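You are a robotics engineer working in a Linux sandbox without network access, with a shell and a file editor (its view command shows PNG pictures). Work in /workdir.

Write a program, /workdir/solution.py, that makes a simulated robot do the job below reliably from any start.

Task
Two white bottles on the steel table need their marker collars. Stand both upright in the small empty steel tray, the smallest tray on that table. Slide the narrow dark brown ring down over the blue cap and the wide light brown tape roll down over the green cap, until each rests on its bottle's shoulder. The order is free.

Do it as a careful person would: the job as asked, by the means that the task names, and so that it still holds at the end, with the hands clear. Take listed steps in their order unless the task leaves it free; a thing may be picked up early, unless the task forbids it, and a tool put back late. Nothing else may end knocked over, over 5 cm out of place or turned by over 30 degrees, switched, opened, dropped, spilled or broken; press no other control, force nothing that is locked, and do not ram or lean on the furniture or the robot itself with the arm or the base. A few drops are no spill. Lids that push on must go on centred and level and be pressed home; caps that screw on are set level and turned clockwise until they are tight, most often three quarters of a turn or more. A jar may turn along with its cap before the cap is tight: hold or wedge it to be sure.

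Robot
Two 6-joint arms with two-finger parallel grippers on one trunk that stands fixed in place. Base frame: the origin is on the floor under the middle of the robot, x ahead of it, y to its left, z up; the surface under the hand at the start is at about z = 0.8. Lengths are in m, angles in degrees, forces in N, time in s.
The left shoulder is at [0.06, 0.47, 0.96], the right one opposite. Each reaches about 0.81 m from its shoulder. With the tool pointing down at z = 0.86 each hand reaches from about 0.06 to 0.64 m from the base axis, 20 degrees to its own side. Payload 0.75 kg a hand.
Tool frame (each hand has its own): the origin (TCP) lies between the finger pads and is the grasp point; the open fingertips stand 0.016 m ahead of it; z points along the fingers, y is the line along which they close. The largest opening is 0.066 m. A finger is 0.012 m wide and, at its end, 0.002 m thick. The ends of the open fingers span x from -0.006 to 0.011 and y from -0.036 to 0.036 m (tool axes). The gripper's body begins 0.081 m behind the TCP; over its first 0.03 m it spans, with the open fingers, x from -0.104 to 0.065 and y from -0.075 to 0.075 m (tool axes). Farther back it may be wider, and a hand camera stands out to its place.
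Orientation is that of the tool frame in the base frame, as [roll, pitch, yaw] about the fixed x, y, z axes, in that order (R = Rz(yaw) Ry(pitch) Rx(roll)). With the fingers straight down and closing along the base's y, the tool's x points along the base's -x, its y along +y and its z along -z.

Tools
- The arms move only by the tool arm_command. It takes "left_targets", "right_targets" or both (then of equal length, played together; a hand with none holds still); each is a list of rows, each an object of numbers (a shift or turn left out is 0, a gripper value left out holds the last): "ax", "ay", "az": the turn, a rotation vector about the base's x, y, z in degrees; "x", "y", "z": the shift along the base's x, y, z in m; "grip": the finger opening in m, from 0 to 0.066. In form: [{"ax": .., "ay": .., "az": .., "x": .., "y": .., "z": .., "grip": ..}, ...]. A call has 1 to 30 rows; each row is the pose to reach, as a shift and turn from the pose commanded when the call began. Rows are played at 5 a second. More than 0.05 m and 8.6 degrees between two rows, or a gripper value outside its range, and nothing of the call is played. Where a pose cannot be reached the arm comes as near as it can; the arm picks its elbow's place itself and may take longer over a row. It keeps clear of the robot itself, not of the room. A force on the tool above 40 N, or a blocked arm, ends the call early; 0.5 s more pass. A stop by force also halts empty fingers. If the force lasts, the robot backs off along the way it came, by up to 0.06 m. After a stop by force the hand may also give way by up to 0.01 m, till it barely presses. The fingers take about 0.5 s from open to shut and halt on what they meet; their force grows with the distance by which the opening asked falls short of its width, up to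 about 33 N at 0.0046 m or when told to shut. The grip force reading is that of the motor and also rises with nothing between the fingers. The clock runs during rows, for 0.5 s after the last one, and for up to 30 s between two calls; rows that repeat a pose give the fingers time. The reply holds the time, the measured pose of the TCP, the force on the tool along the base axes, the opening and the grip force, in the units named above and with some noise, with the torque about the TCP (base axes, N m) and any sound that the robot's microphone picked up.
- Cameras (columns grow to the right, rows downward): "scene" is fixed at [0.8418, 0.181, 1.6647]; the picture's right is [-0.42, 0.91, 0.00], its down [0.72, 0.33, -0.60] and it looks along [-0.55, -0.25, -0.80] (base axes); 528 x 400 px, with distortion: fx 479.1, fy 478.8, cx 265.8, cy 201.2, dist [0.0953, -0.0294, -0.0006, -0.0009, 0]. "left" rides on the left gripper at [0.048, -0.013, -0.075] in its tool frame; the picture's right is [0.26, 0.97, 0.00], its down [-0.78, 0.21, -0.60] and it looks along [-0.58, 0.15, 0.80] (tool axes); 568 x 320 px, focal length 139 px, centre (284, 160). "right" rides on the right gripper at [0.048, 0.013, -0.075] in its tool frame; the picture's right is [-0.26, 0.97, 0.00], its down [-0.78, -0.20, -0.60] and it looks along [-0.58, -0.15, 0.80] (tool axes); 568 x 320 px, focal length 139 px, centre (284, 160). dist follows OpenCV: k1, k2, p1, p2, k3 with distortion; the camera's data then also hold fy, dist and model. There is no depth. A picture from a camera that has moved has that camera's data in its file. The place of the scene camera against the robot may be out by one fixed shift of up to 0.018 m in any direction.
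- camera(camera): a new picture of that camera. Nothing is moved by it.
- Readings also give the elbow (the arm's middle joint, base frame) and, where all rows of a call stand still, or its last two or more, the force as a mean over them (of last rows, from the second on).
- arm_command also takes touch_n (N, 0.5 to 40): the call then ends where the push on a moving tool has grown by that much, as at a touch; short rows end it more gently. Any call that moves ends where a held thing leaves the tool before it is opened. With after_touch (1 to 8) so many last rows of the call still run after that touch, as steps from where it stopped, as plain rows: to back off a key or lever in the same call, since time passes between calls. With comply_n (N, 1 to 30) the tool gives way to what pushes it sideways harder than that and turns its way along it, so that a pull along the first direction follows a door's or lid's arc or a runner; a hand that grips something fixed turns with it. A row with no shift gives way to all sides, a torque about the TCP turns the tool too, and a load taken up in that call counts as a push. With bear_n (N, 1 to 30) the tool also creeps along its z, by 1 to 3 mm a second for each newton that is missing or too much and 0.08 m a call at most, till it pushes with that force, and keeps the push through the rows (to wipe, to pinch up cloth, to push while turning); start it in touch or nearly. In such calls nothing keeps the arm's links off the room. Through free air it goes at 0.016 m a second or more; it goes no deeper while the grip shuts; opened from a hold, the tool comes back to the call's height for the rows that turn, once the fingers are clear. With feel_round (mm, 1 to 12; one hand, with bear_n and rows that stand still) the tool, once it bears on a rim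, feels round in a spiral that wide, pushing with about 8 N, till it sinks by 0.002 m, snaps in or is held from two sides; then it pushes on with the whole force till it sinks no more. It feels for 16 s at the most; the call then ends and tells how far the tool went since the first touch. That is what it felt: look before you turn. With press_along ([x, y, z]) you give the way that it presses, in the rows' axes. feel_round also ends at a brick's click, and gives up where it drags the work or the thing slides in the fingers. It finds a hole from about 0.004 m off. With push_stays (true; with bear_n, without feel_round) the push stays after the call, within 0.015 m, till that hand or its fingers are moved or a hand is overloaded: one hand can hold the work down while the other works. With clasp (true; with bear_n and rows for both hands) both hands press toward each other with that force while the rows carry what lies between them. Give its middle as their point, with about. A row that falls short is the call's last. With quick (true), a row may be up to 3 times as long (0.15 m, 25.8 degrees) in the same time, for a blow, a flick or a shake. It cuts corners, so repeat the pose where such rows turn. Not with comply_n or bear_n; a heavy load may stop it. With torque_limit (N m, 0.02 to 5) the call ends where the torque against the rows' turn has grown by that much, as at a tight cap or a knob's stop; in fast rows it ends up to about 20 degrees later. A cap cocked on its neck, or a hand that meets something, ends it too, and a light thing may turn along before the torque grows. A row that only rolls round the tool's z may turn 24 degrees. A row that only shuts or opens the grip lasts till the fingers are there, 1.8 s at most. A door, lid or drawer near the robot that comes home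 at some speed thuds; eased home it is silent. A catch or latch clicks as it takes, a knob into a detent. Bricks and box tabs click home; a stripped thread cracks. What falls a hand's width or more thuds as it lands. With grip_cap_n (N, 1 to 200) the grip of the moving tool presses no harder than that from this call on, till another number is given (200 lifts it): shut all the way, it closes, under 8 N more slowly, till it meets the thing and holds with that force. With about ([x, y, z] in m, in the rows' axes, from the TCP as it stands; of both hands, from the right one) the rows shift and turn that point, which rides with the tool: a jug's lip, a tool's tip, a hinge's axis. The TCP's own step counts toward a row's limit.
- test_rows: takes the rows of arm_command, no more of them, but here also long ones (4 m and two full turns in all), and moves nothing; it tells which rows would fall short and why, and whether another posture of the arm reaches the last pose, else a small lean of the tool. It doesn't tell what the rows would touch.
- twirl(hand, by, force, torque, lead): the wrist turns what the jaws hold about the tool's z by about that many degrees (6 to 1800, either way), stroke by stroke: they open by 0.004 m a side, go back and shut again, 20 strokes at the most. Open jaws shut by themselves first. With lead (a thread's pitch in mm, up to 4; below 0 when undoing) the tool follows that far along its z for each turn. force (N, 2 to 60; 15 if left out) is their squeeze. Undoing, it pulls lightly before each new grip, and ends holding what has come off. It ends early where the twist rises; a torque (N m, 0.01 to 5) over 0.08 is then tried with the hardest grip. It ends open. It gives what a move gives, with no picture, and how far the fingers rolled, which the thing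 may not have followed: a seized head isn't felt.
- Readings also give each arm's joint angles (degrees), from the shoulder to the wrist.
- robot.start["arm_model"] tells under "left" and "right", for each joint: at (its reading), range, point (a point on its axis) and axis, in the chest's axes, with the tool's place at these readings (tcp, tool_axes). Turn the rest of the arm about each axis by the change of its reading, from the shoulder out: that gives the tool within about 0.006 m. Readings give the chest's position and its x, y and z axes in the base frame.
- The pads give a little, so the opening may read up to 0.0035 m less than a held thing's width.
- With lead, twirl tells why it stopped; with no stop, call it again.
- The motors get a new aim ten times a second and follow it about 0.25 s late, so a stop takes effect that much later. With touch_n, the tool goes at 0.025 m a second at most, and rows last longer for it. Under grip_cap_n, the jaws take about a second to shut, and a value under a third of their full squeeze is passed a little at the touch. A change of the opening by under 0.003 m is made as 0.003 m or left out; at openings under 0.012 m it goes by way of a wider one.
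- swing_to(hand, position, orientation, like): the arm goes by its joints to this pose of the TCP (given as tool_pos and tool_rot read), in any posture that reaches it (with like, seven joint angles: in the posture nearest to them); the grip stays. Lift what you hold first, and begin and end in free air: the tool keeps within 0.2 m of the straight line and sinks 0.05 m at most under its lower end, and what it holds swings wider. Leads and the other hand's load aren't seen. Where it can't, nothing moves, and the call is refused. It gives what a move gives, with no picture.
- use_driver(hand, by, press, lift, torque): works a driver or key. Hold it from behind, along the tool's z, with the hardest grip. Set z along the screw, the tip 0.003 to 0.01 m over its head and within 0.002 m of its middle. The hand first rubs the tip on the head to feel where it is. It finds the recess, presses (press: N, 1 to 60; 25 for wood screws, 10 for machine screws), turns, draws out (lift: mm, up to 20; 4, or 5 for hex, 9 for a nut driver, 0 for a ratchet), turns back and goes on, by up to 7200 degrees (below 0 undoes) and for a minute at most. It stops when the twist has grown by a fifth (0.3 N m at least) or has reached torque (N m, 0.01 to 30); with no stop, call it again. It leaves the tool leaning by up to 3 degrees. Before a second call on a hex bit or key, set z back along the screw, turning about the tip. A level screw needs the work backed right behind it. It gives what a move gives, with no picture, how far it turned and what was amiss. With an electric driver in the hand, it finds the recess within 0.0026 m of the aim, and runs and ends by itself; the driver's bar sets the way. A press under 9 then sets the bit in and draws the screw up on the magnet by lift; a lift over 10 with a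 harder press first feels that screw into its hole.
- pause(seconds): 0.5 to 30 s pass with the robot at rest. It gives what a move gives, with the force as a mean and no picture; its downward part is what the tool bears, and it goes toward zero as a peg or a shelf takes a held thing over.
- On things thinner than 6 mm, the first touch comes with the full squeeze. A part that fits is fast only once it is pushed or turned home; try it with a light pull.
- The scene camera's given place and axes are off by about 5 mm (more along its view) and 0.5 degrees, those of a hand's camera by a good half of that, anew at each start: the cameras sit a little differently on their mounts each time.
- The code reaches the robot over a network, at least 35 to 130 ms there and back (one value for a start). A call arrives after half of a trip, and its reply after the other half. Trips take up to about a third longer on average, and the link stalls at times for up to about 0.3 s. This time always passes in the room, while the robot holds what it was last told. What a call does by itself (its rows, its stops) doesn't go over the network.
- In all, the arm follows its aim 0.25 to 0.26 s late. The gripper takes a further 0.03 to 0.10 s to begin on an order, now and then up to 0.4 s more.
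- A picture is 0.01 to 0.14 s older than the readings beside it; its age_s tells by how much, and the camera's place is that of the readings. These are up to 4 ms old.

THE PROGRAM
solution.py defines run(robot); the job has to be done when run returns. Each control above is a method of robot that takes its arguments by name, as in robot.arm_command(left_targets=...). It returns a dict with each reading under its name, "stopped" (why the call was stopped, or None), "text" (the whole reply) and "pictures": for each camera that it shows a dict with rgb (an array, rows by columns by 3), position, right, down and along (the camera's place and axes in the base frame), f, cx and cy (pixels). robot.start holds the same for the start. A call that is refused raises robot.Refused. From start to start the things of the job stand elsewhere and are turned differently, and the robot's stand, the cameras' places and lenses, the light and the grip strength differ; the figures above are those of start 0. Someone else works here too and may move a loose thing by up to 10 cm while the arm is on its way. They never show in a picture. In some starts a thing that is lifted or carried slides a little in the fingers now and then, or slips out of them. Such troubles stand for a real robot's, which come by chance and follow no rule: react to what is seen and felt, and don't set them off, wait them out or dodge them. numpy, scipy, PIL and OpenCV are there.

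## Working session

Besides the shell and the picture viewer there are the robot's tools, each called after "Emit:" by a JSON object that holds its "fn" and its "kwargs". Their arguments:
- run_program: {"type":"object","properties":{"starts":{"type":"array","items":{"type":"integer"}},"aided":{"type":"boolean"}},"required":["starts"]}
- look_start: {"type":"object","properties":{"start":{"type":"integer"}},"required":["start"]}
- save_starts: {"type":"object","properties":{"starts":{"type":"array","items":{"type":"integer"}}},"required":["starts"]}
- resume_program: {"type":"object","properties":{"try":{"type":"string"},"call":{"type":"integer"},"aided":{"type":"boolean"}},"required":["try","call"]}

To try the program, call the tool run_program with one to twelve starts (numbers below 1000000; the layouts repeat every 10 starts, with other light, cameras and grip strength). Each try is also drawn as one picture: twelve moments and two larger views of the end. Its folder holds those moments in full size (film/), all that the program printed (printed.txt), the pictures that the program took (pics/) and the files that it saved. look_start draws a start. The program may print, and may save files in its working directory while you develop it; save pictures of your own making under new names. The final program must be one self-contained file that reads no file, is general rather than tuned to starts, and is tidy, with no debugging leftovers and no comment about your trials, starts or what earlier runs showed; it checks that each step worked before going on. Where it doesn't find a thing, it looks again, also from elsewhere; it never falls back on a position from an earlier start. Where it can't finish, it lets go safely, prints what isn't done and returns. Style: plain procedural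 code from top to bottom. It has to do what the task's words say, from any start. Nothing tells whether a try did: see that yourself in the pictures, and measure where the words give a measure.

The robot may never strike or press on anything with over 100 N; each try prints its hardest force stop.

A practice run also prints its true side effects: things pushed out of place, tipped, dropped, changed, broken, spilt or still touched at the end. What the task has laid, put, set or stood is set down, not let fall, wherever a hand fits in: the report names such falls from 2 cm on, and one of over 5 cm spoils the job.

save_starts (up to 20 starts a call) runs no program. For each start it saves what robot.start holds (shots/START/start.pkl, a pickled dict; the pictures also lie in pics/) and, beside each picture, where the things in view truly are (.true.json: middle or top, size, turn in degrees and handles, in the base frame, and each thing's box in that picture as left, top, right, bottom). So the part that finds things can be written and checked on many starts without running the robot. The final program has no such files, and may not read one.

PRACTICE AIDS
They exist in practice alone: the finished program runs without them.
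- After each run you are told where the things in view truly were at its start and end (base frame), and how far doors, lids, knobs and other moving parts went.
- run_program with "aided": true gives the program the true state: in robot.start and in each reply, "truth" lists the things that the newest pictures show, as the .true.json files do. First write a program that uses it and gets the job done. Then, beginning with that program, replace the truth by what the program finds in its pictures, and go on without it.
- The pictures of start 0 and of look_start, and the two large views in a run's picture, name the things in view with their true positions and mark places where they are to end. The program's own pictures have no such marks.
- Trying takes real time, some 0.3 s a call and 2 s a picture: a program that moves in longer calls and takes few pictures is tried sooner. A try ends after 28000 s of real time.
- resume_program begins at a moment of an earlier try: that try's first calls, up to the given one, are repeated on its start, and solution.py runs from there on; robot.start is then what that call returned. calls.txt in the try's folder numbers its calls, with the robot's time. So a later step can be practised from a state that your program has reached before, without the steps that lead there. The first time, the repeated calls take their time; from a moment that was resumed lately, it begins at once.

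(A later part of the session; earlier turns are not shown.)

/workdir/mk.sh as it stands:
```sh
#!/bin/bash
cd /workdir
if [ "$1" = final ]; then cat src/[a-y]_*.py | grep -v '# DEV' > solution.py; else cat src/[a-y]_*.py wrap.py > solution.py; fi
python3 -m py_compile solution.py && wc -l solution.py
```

```bash
cd /workdir && sed -n 1,420p solution.py
```

```text
"""Stand two bottles in the small steel tray and slide a marker collar over each cap."""
from contextlib import suppress
from itertools import product

import cv2
import numpy as np
from scipy.spatial.transform import Rotation

UP = np.array([0.0, 0.0, 1.0])
HANDS = ("left", "right")

# Sizes of the things (m) and their weights (N).
TABLE_Z = 0.8
TRAY_HALF = np.array([0.162, 0.122])
TRAY_CORNER = 0.032
TRAY_FLOOR_HALF = np.array([0.143, 0.103])
TRAY_RIM = 0.042
TRAY_FLOOR = 0.004
RING_HEIGHT = 0.048
# A thing's place is the middle of its top face; "radius" and "depth" describe its coloured part.
THINGS = dict(
    blue=dict(title="bottle with the blue cap", colour="blue", radius=0.019, bore=0.0, depth=0.019,
              height=0.19, body=0.04, shoulder=0.067, weight=5.0),
    green=dict(title="bottle with the green cap", colour="green", radius=0.019, bore=0.0, depth=0.0185,
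               height=0.17, body=0.042, shoulder=0.063, weight=5.0),
    wide=dict(title="wide tape roll", colour="brown", radius=0.062, bore=0.034, depth=RING_HEIGHT,
              height=RING_HEIGHT, body=0.062, weight=2.0),
    narrow=dict(title="narrow ring", colour="brown", radius=0.041, bore=0.036, depth=RING_HEIGHT,
                height=RING_HEIGHT, body=0.041, weight=0.3))
# The mix of red, green and blue in steel.
STEEL = np.float32([0.98, 0.99, 1.03])
# Mix of red, green and blue that falls when going outward over an edge of each colour.
CONTRAST = dict(blue=(-1, 0, 1), green=(-0.6, 1, -0.4), brown=(1, 0, -1), black=(-0.3, -0.4, -0.3))

# A finger in tool axes, with y counted outward from its pad: its two straight edges with their
# outward sides, and the corners of its wedge and of its knuckle.
FINGER_EDGES = [((0.0076, 0.0049, 0.014), (0.0153, 0.0197, -0.022), (1, 1, 0)),
                ((-0.003, 0.0008, 0.014), (-0.0257, 0.0069, -0.05), (-1, -1, 0))]
FINGER_PARTS = [
    [(0.007, 0.0, 0.021), (0.007, 0.003, 0.021), (-0.002, 0.0, 0.021), (0.016, 0.003, -0.022),
     (0.016, 0.021, -0.022), (-0.028, 0.006, -0.055), (0.02, 0.006, -0.055)],
    [(0.016, 0.02, -0.022), (0.0265, 0.028, -0.044), (0.026, 0.031, -0.051), (0.017, 0.031, -0.073),
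     (0.025, 0.006, -0.055), (-0.028, 0.006, -0.055), (-0.02, 0.008, -0.09), (-0.01, 0.045, -0.085)]]

# The arms.
SHOULDERS = dict(left=np.array([0.06, 0.47, 0.96]), right=np.array([0.06, -0.47, 0.96]))
UPPER_ARM, FOREARM, HAND_LENGTH = 0.306, 0.3, 0.2
OPEN = 0.066
# Limits on the grip (N): none, and one under which a bottle swivels between the pads.
FULL_GRIP, SWIVEL_GRIP = 200, 9
PARKED = np.array([0.19, 0.0, 0.17])
TRAVEL_Z = 1.075
BASE_FRONT, BASE_TOP = 0.19, 0.85
# The hand's camera and points on the gripper's rail, motor and wrist, in tool axes.
CAMERA_PLACE = np.array([0.048, 0.0, -0.075])
GRIPPER_BODY = np.array(
    [(x, y, z) for x in (-0.035, 0.015, 0.065) for y in np.linspace(-0.085, 0.085, 5) for z in (-0.081, -0.125)]
    + [(x, y, z) for x in (-0.12, -0.075) for y in (-0.03, 0.03) for z in (-0.081, -0.14)]
    + [(x, y, z) for x in (-0.04, 0.04) for y in (-0.04, 0.04) for z in (-0.17, -0.22)])

# Where each camera's six errors and each thing's place lie in the estimate that is kept of them all.
SLOTS = dict(left=slice(0, 6), right=slice(6, 12), scene=slice(12, 18), blue=slice(18, 21),
             green=slice(21, 24), narrow=slice(24, 27), wide=slice(27, 30), tray=slice(30, 33))
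JOINT_ERRORS = np.radians([1.2, 0.7, 0.9, 1.6, 2.7, 2.2])
SCENE_ERRORS = np.array([0.008, 0.008, 0.008, 0.012, 0.012, 0.012])

COLLARS = dict(narrow="blue", wide="green")
# How far a seated ring's top lies above its cap's top.
SEATS = dict(narrow=-0.003, wide=0.004)
# Places on the table that a hand looks down on when something is missing.
LOOKOUTS = [np.array([x, y, TABLE_Z]) for y in (0.1, -0.1, 0.4, -0.4) for x in (0.52, 0.3)]
LOOKOUT_Z = 1.11
# Stops on the way to a grasp: height over it, length of a row, radius of the search and allowed miss.
HOVER = 0.08
APPROACH = ((HOVER, 0.03, 0.05, 0.025), (0.035, 0.015, 0.025, 0.007), (0.0, 0.012, 0.015, 0.004))
MAX_FAILURES = 8
MAX_ROUNDS = 30
MAX_STRAIN = 30


# ---------------------------------------------------------------- geometry

def unit(v):
    return v / np.maximum(np.linalg.norm(v, axis=-1, keepdims=True), 1e-9)


def turn(rotvec_degrees):
    return Rotation.from_rotvec(rotvec_degrees, degrees=True).as_matrix()


def ramp(value, low, high):
    return np.clip((value - low) / (high - low), 0.0, 1.0)


def angle_between(a, b):
    return np.degrees(np.arccos(np.clip(unit(a) @ unit(b), -1.0, 1.0)))


def turn_onto(a, b, part=1.0):
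    """The shortest turn from one direction onto another, or a part of that turn."""
    return turn(part * angle_between(a, b) * unit(np.cross(a, b)))


def flat(v):
    return v * [1.0, 1.0, 0.0]


def at_height(point, z):
    return np.array([point[0], point[1], z])


def cylinder(top, axis, radius, height):
    """Points round both ends of a cylinder."""
    rim = top + radius * turn_onto(UP, axis) @ turn(np.arange(0, 360, 15)[:, None] * UP) @ [1.0, 0.0, 0.0]
    return np.vstack([rim, rim - height * axis])


# ---------------------------------------------------------------- pictures

def white_balance(picture):
    """Gains of red, green and blue that give the steel, the bluest large surface in view, its own colour."""
    rgb = cv2.GaussianBlur(np.asarray(picture["rgb"], np.float32), (0, 0), 1.5)
    high, low = rgb.max(axis=2), rgb.min(axis=2)
    pale = rgb[(low > 40) & (high < 245) & (high < 2.1 * low)]
    if len(pale) < 500:
        return np.ones(3, np.float32)
    blueness = np.log(pale[:, 2] / pale[:, 0])
    steel = pale[np.abs(blueness - np.percentile(blueness, 75)) < 0.08]
    return STEEL / np.median(steel / steel.mean(axis=1, keepdims=True), axis=0)


def true_colours(picture, gains):
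    """White-balanced red, green and blue; where blue or red is overexposed, it is reckoned from the other two."""
    raw = cv2.GaussianBlur(np.asarray(picture["rgb"], np.float32), (0, 0), 0.7)
    r, g, b = (gains * raw).transpose(2, 0, 1)
    b = b + ramp(raw[..., 2], 238, 250) * np.maximum(1.04 * np.maximum(r, g) - b, 0)
    r = r + ramp(raw[..., 0], 238, 250) * np.maximum(g * (g / (b + 1)) ** 0.7 - r, 0)
    return r, g, b


def make_view(picture, gains):
    """A picture's camera data with its colours and a 0..1 map of each colour."""
    r, g, b = true_colours(picture, gains)
    rgb = np.dstack([r, g, b])
    light = rgb.mean(axis=2)
    tint = (rgb.max(axis=2) - rgb.min(axis=2)) / (light + 15)
    return dict(
        position=np.array(picture["position"], float),
        axes=unit(np.array([picture["right"], picture["down"], picture["along"]], float)),
        focal=np.array([picture["f"], picture.get("fy", picture["f"])]),
        centre=np.array([picture["cx"], picture["cy"]]) - 0.5,
        dist=picture.get("dist"), rgb=rgb, light=light, clear=np.ones_like(light),
        blue=ramp((b - r) / (b + r + 12), 0.17, 0.3) * ramp((b - g) / (b + g + 12), 0.03, 0.1),
        green=ramp((g - np.maximum(r, b)) / (g + 12), 0.08, 0.2),
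        brown=ramp((r - b) / (r + b + 12), 0.1, 0.28) * ramp((r - g) / (r + g + 12), 0.03, 0.08),
        warm=ramp((r - b) / (r + b + 12), -0.02, 0.1),
        black=ramp(light, 75, 45) * ramp(tint, 0.45, 0.25))


def project(view, points):
    """Pixels of points; those behind or far beside the camera land outside the picture."""
    local = (points - view["position"]) @ view["axes"].T
    xy = np.clip(local[..., :2] / np.maximum(local[..., 2:], 1e-4), -8, 8)
    if view["dist"] is not None:
        k1, k2, p1, p2, k3 = view["dist"]
        x, y = xy[..., 0], xy[..., 1]
        rr = np.minimum(x * x + y * y, 1.5)
        gain = 1 + rr * (k1 + rr * (k2 + rr * k3))
        xy = np.stack([x * gain + 2 * p1 * x * y + p2 * (rr + 2 * x * x),
                       y * gain + 2 * p2 * x * y + p1 * (rr + 2 * y * y)], axis=-1)
    return xy * view["focal"] + view["centre"]


def sample(image, pixels):
    """Image values at a table of pixels; zero outside the picture."""
    pixels = np.asarray(pixels, np.float32)
    parts = [cv2.remap(image, pixels[i:i + 30000], None, cv2.INTER_LINEAR) for i in range(0, len(pixels), 30000)]
    return np.concatenate(parts)


def outline(view, name, tops, axes, grow=0.0, count=24):
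    """For each of several poses of a thing, points round the silhouette of its coloured part."""
    thing, axes = THINGS[name], axes[..., None, :]
    sight = tops[:, None] - view["position"]
    side = unit(np.cross(sight + 1e-6, axes))
    angles = (np.arange(count) + 0.5)[:, None] * 2 * np.pi / count
    away, aside = np.cos(angles) * np.cross(axes, side), np.sin(angles) * side
    behind = np.sum(away * sight, axis=-1, keepdims=True) + thing["radius"] > 0
    camera_depth = np.sum(sight * axes, axis=-1, keepdims=True)
    on_top = behind == (camera_depth < 0)
    side_on = (camera_depth > 0) & (camera_depth < thing["depth"])
    radial = aside + np.where(side_on & (np.cos(angles) > 0), -away, away)
    rise = np.where(on_top, grow / 2, -thing["depth"] - grow / 2)
    return tops[:, None] + (thing["radius"] + grow) * radial + rise * axes, radial, on_top


def match(view, name, tops, axes=UP):
    """How well (up to 1) the colours fit a thing in each of these poses."""
    thing = THINGS[name]
    colour = view[thing["colour"]]
    pixel = np.median(np.linalg.norm(tops - view["position"], axis=1)) / view["focal"][0]
    margin = 0.002 + 1.3 * pixel
    inner, radial, _ = outline(view, name, tops, axes, -min(margin, 0.004))
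    outer = outline(view, name, tops, axes, margin + 0.003)[0]
    face = tops[:, None] + (thing["radius"] + thing["bore"]) / 2 * radial
    inner, outer = project(view, np.hstack([inner, face])), project(view, outer)
    seen_in = sample(view["clear"], inner)
    seen_out = sample(view["clear"], outer)
    size = 2 * min(int(0.003 / pixel + 0.4), 4) + 1
    filled = sample(cv2.dilate(colour, np.ones((size, size), np.uint8)), inner)
    filled = (filled * seen_in).sum(axis=1) / (seen_in.sum(axis=1) + 1)
    spilt = (sample(colour, outer) * seen_out).sum(axis=1) / (seen_out.sum(axis=1) + 0.1)
    return (filled - spilt) * ramp(seen_in.mean(axis=1), 0.15, 0.7)


def search(view, name, top_z, near=None, within=0.0):
    """The best place of an upright thing with its top at this height, and its match."""
    xs, ys = np.meshgrid(np.arange(0.16, 0.85, 0.005), np.arange(-0.8, 0.8, 0.005))
    tops = np.stack([xs.ravel(), ys.ravel(), np.full(xs.size, top_z)], axis=1)
    if near is not None:
        tops = tops[np.linalg.norm(tops[:, :2] - near[:2], axis=1) < within]
    thing = THINGS[name]
    probes = (thing["radius"] + thing["bore"]) / 2 * np.array([[1, 0, 0], [0, 1, 0], [-1, 0, 0], [0, -1, 0]])
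    if len(tops):
        tops = tops[sample(view[thing["colour"]], project(view, tops[:, None] + probes)).sum(axis=1) > 0.8]
    if not len(tops):
        return None, 0.0
    scores = match(view, name, tops)
    return tops[scores.argmax()], scores.max()


def flanks(view, tops, axes, radius, depths, rises=0.0):
    """For each of several poses of a cylinder, the edges along both its flanks or, by these angles, up a dome."""
    sides = np.repeat([1.0, -1.0], len(depths))[:, None]
    depths, rises = (np.tile(values, 2)[:, None] for values in np.broadcast_arrays(depths, np.radians(rises)))
    axes = axes[:, None]
    middles = tops[:, None] - depths * axes
    across = np.cross(middles - view["position"] + 1e-6, axes)
    sine = radius - np.sin(rises) * np.sum((view["position"] - middles) * axes, axis=2, keepdims=True)
    sine = np.clip(sine / np.linalg.norm(np.cos(rises) * across, axis=2, keepdims=True), -1.0, 1.0)
    radial = sine * np.cross(unit(across), axes) + np.sqrt(1 - sine ** 2) * sides * unit(across)
    outward = np.cos(rises) * radial + np.sin(rises) * axes
    points = middles + radius * outward
    return points, unit(np.cross(points - view["position"], outward)), outward


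def thing_edges(view, name, tops, axes, plain=False, count=64):
    """Points on a thing's visible edges, with their directions and outward sides; plain edges part no colours."""
    thing, front = THINGS[name], slice(count // 3, 2 * count // 3)
    points, radial, on_top = outline(view, name, tops, axes, count=count)
    round_it = np.cross(axes[:, None], radial)
    edges = [(points, round_it, radial + np.where(on_top, 1.0, -1.0) * axes[:, None]),
             flanks(view, tops, axes, thing["radius"], np.linspace(0.15, 0.85, 6) * thing["depth"])]
    if thing["bore"]:
        edges.append((tops[:, None] + thing["bore"] * radial, round_it, -radial))
    elif plain:
        body, shoulder, height = (thing[size] for size in ("body", "shoulder", "height"))
        edges.append(flanks(view, tops, axes, body, np.full(8, shoulder), np.linspace(6, 40, 8)))
        edges.append(flanks(view, tops, axes, body, np.linspace(shoulder, height - 0.012, 16)))
    if plain:
        rim = (tops[:, None] + thing["radius"] * radial, round_it, radial - axes[:, None])
        edges.append([part[:, front] for part in rim])
    return [np.hstack(part) for part in zip(*edges)]


def body_edges(view, name, tops, axes):
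    """For each of several poses of a bottle, points along its flanks, shoulder and foot, with their directions."""
    radius, shoulder, height = (THINGS[name][size] for size in ("body", "shoulder", "height"))
    edges = [flanks(view, tops, axes, radius, np.linspace(shoulder, height - 0.012, 10))[:2]]
    axes = axes[:, None]
    dome, foot = tops[:, None] - shoulder * axes, tops[:, None] - (height - 0.002) * axes
    side = unit(np.cross(dome - view["position"] + 1e-6, axes))
    near = np.cross(side, axes) * np.sign(np.sum((view["position"] - foot) * axes, axis=2, keepdims=True))
    for middle, bulge, angles in ((dome, unit(np.cross(side, dome - view["position"])), np.r_[8:50:8, 132:175:8]),
                                  (foot, near, np.r_[15:170:15])):
        cos, sin = np.cos(np.radians(angles))[:, None], np.sin(np.radians(angles))[:, None]
        edges.append((middle + radius * (cos * side + sin * bulge), cos * bulge - sin * side))
    return [np.hstack(part) for part in zip(*edges)]


def edge_map(view, blur):
    """The strength of the picture's edges, by the cosine and sine of twice their direction."""
    gy, gx = np.gradient(np.log(view["rgb"] + 30), axis=(0, 1))
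    energy = np.sum(gx * gx + gy * gy, axis=2, keepdims=True)
    lines = np.dstack([np.sum(gy * gy - gx * gx, axis=2), np.sum(-2 * gx * gy, axis=2)]) / (energy + 0.001)
    return cv2.GaussianBlur(lines * view["clear"][..., None], (0, 0), blur) * (0.5 + blur / 3)


def edge_match(view, lines, name, tops, axes):
    """How well the edges fit a thing in each of these poses: up to 1, and as much again for a bottle's body."""
    parts = [thing_edges(view, name, tops, axes, name in COLLARS, 32)[:2]]
    if name not in COLLARS:
        parts.append(body_edges(view, name, tops, axes))
    score = 0.0
    for points, along in parts:
        pixels = project(view, points)
        dx, dy = unit(project(view, points + 1e-4 * along) - pixels).transpose(2, 0, 1)
        cos2, sin2 = sample(lines, pixels).transpose(2, 0, 1)
        score += np.mean(cos2 * (dx * dx - dy * dy) + sin2 * 2 * dx * dy, axis=1)
    return score


def settle(view, name, tops, axes, step):
    """Shift each of these poses of a thing sideways to where it fits the view best: the tops and their match."""
    around = np.array([(x, y, 0.0) for x in (0, -1, 1) for y in (0, -1, 1)])[:, None]
    for scale, blur in ((1.0, 3.0), (0.45, 2.0), (0.2, 1.3)):
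        lines, tried = edge_map(view, blur), tops + scale * step * around
        scores = np.array([match(view, name, shifted, axes) + edge_match(view, lines, name, shifted, axes)
                           for shifted in tried])
        tops = tried[scores.argmax(axis=0), np.arange(len(tops))]
    return tops, scores.max(axis=0)


def find_edges(view, colour, edges, reach, plain=False):
    """Pixel normals of model edges, the distances to the real edges along them, and the trust in each."""
    points, along, outward = edges
    pixels = project(view, points)
    normals = unit((project(view, points + 1e-4 * along) - pixels)[:, ::-1] * [1, -1])
    normals *= np.sign(np.sum(normals * (project(view, points + 1e-4 * outward) - pixels), axis=1))[:, None]
    steps = np.arange(-reach - 3, reach + 3.1, 0.5)
    lines = pixels[:, None] + steps[:, None] * normals[:, None]
    rgb, inside, clear = (sample(view[key], lines) for key in ("rgb", colour, "clear"))
    level = rgb @ np.float32(CONTRAST[colour])
    before, after = slice(0, -8), slice(8, None)
    slope = np.linalg.norm(rgb[:, 5:-3] - rgb[:, 3:-5], axis=2)
    drop = (level[:, before] - level[:, after]) / (np.abs(level[:, before]) + 10)
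    gate = ramp(inside[:, before], 0.15, 0.6) * ramp(drop, 0.1, 0.4)
    if colour in COLLARS.values():
        gate *= 1 - 0.8 * sample(view[colour], lines[:, after] + normals[:, None])
    gate = np.maximum(gate, 0.7 * plain) * (clear[:, before] * clear[:, after] > 0.99)
    steps = steps[4:-4]
    peak = (slope >= np.roll(slope, 1, axis=1)) & (slope > np.roll(slope, -1, axis=1)) & (np.abs(steps) <= reach)
    merit = peak * gate * slope / (slope + 10)
    best = np.clip((merit * (1 - 0.4 * (steps / reach) ** 2)).argmax(axis=1), 1, len(steps) - 2)
    rows = np.arange(len(points))
    left, mid, right = (slope[rows, best + k] for k in (-1, 0, 1))
    offsets = steps[best] + np.clip(0.25 * (right - left) / np.maximum(2 * mid - left - right, 1e-3), -0.5, 0.5)
    return normals, offsets, ramp(merit[rows, best], 0.12, 0.45), clear[:, clear.shape[1] // 2] > 0.99


def fit_edges(view, colour, edges_at, place, axis, play, tilt_play, reaches, plain=False):
    """Shift and tilt a model onto the picture's edges: its place, axis and share of edges found."""
    start, tilted = place, np.zeros(3)
    prior = np.diag(1 / np.r_[np.broadcast_to(play, 3), np.full(3, np.radians(tilt_play))] ** 2)
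    for reach in reaches:
        edges = edges_at(place, axis)
        normals, offsets, trust, visible = find_edges(view, colour, edges, reach, plain)
        points = edges[0]
        motions = [np.tile(e, (len(points), 1)) for e in np.eye(3)] + [np.cross(e, points - place) for e in np.eye(3)]
        pixels = project(view, points)
        slopes = np.stack([np.sum(normals * (project(view, points + 1e-5 * m) - pixels), axis=1) / 1e-5
                           for m in motions], axis=1)
        step = np.zeros(6)
        for spread in np.linspace(reach, max(0.5, reach / 5), 5):
            weights = trust / (1 + ((offsets - slopes @ step) / spread) ** 2) ** 2 / max(1.0, reach / 3) ** 2
            step = np.linalg.solve((slopes.T * weights) @ slopes + prior,
                                   (slopes.T * weights) @ offsets - prior @ np.r_[place - start, tilted])
        place, tilted, axis = place + step[:3], tilted + step[3:], turn(np.degrees(step[3:])) @ axis
    agreeing = (trust > 0.3) & (np.abs(offsets - slopes @ step) < 1.2)
    return place, axis, agreeing.sum() / max(visible.sum(), 0.5 * len(points))


def fit_thing(view, name, top, axis=UP, play=0.02, tilt_play=0.5, reaches=(8, 6, 4, 3, 2), plain=False):
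    return fit_edges(view, THINGS[name]["colour"],
                     lambda p, a: [part[0] for part in thing_edges(view, name, p[None], a[None], plain)],
                     top, axis, play, tilt_play, reaches, plain)


def fit_held(view, name, top, axis):
    """Fit a thing that may have slid between the fingers, all in tool axes: top, axis and share of edges found."""
    view = dict(view, brown=view["warm"])
    fits = []
    for x, tilt, z in ((0, 0, 0), (5, 0, 0), (-5, 0, 0), (0, 0, 6), (0, 0, -6), (0, 10, 0), (0, -10, 0)):
        rough = fit_thing(view, name, top + [x / 1000, 0, z / 1000], turn([0, tilt, 0]) @ axis,
                          [0.008, 0.002, 0.008], 8, (24, 20, 16, 12, 10, 8, 6, 4, 3))
        fits.append(fit_thing(view, name, rough[0], rough[1], [0.002, 0.001, 0.002], 2, (6, 4, 3, 2), True))
    return max(fits, key=lambda fit: fit[2] - 10 * np.linalg.norm(fit[0] - top) - angle_between(fit[1], axis) / 200)


def finger_edges(tcp, frame, opening):
    edges = []
    for mirror in np.array([[1, -1, 1], [1, 1, 1]]):
        for tip, root, outward in FINGER_EDGES:
            line = tcp + ((np.linspace(tip, root, 16) + [0, opening / 2, 0]) * mirror) @ frame.T
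            edges.append(np.broadcast_arrays(line, unit(line[1] - line[0]), frame @ (mirror * outward)))
    return [np.vstack(part) for part in zip(*edges)]


def hide(view, points, margin=2):
    """Mark what lies behind the hull of these points as not seen."""
    hull = cv2.convexHull(np.round(project(view, points)).astype(np.int32))
    cv2.fillConvexPoly(view["clear"], hull, 0.0)
    cv2.polylines(view["clear"], [hull], True, 0.0, 2 * margin)


def hide_fingers(view, tcp, frame, opening):
    for mirror in np.array([[1, -1, 1], [1, 1, 1]]):
        for part in FINGER_PARTS:
            hide(view, tcp + ((np.array(part) + [0, opening / 2, 0]) * mirror) @ frame.T)


def tray_rim(yaw):
    """Points round the tray's rim, from its middle, and the direction of the rim's normal at each."""
    points, normals = [], []
    for k in range(4):
        out, along = TRAY_HALF[k % 2], TRAY_HALF[1 - k % 2] - TRAY_CORNER
        bend = np.radians(np.arange(5, 90, 10))
        side = [(out, t) for t in np.arange(-along, along, 0.008)]
        corner = np.column_stack([out - TRAY_CORNER * (1 - np.cos(bend)), along + TRAY_CORNER * np.sin(bend)])
        points.append(np.vstack([side, corner]) @ turn([0, 0, yaw + 90 * k])[:2, :2].T)
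        normals.append(np.r_[np.zeros(len(side)), bend] + np.radians(yaw + 90 * k))
    return np.vstack(points), np.concatenate(normals)


def search_tray(view, middle, span, yaws):
    """The best fit of the small tray's rim to the picture's fine lines: middle, yaw and match."""
    cell, border = 0.003, 70
    half = np.ceil(np.array(span) / cell).astype(int) + border
    cells = np.dstack(np.meshgrid(np.arange(0, 2 * half[0] + 1, 0.5), np.arange(0, 2 * half[1] + 1, 0.5)))
    plane = np.dstack([middle + (cells - half) * cell, np.full(cells.shape[:2], TABLE_Z + TRAY_RIM)])
```

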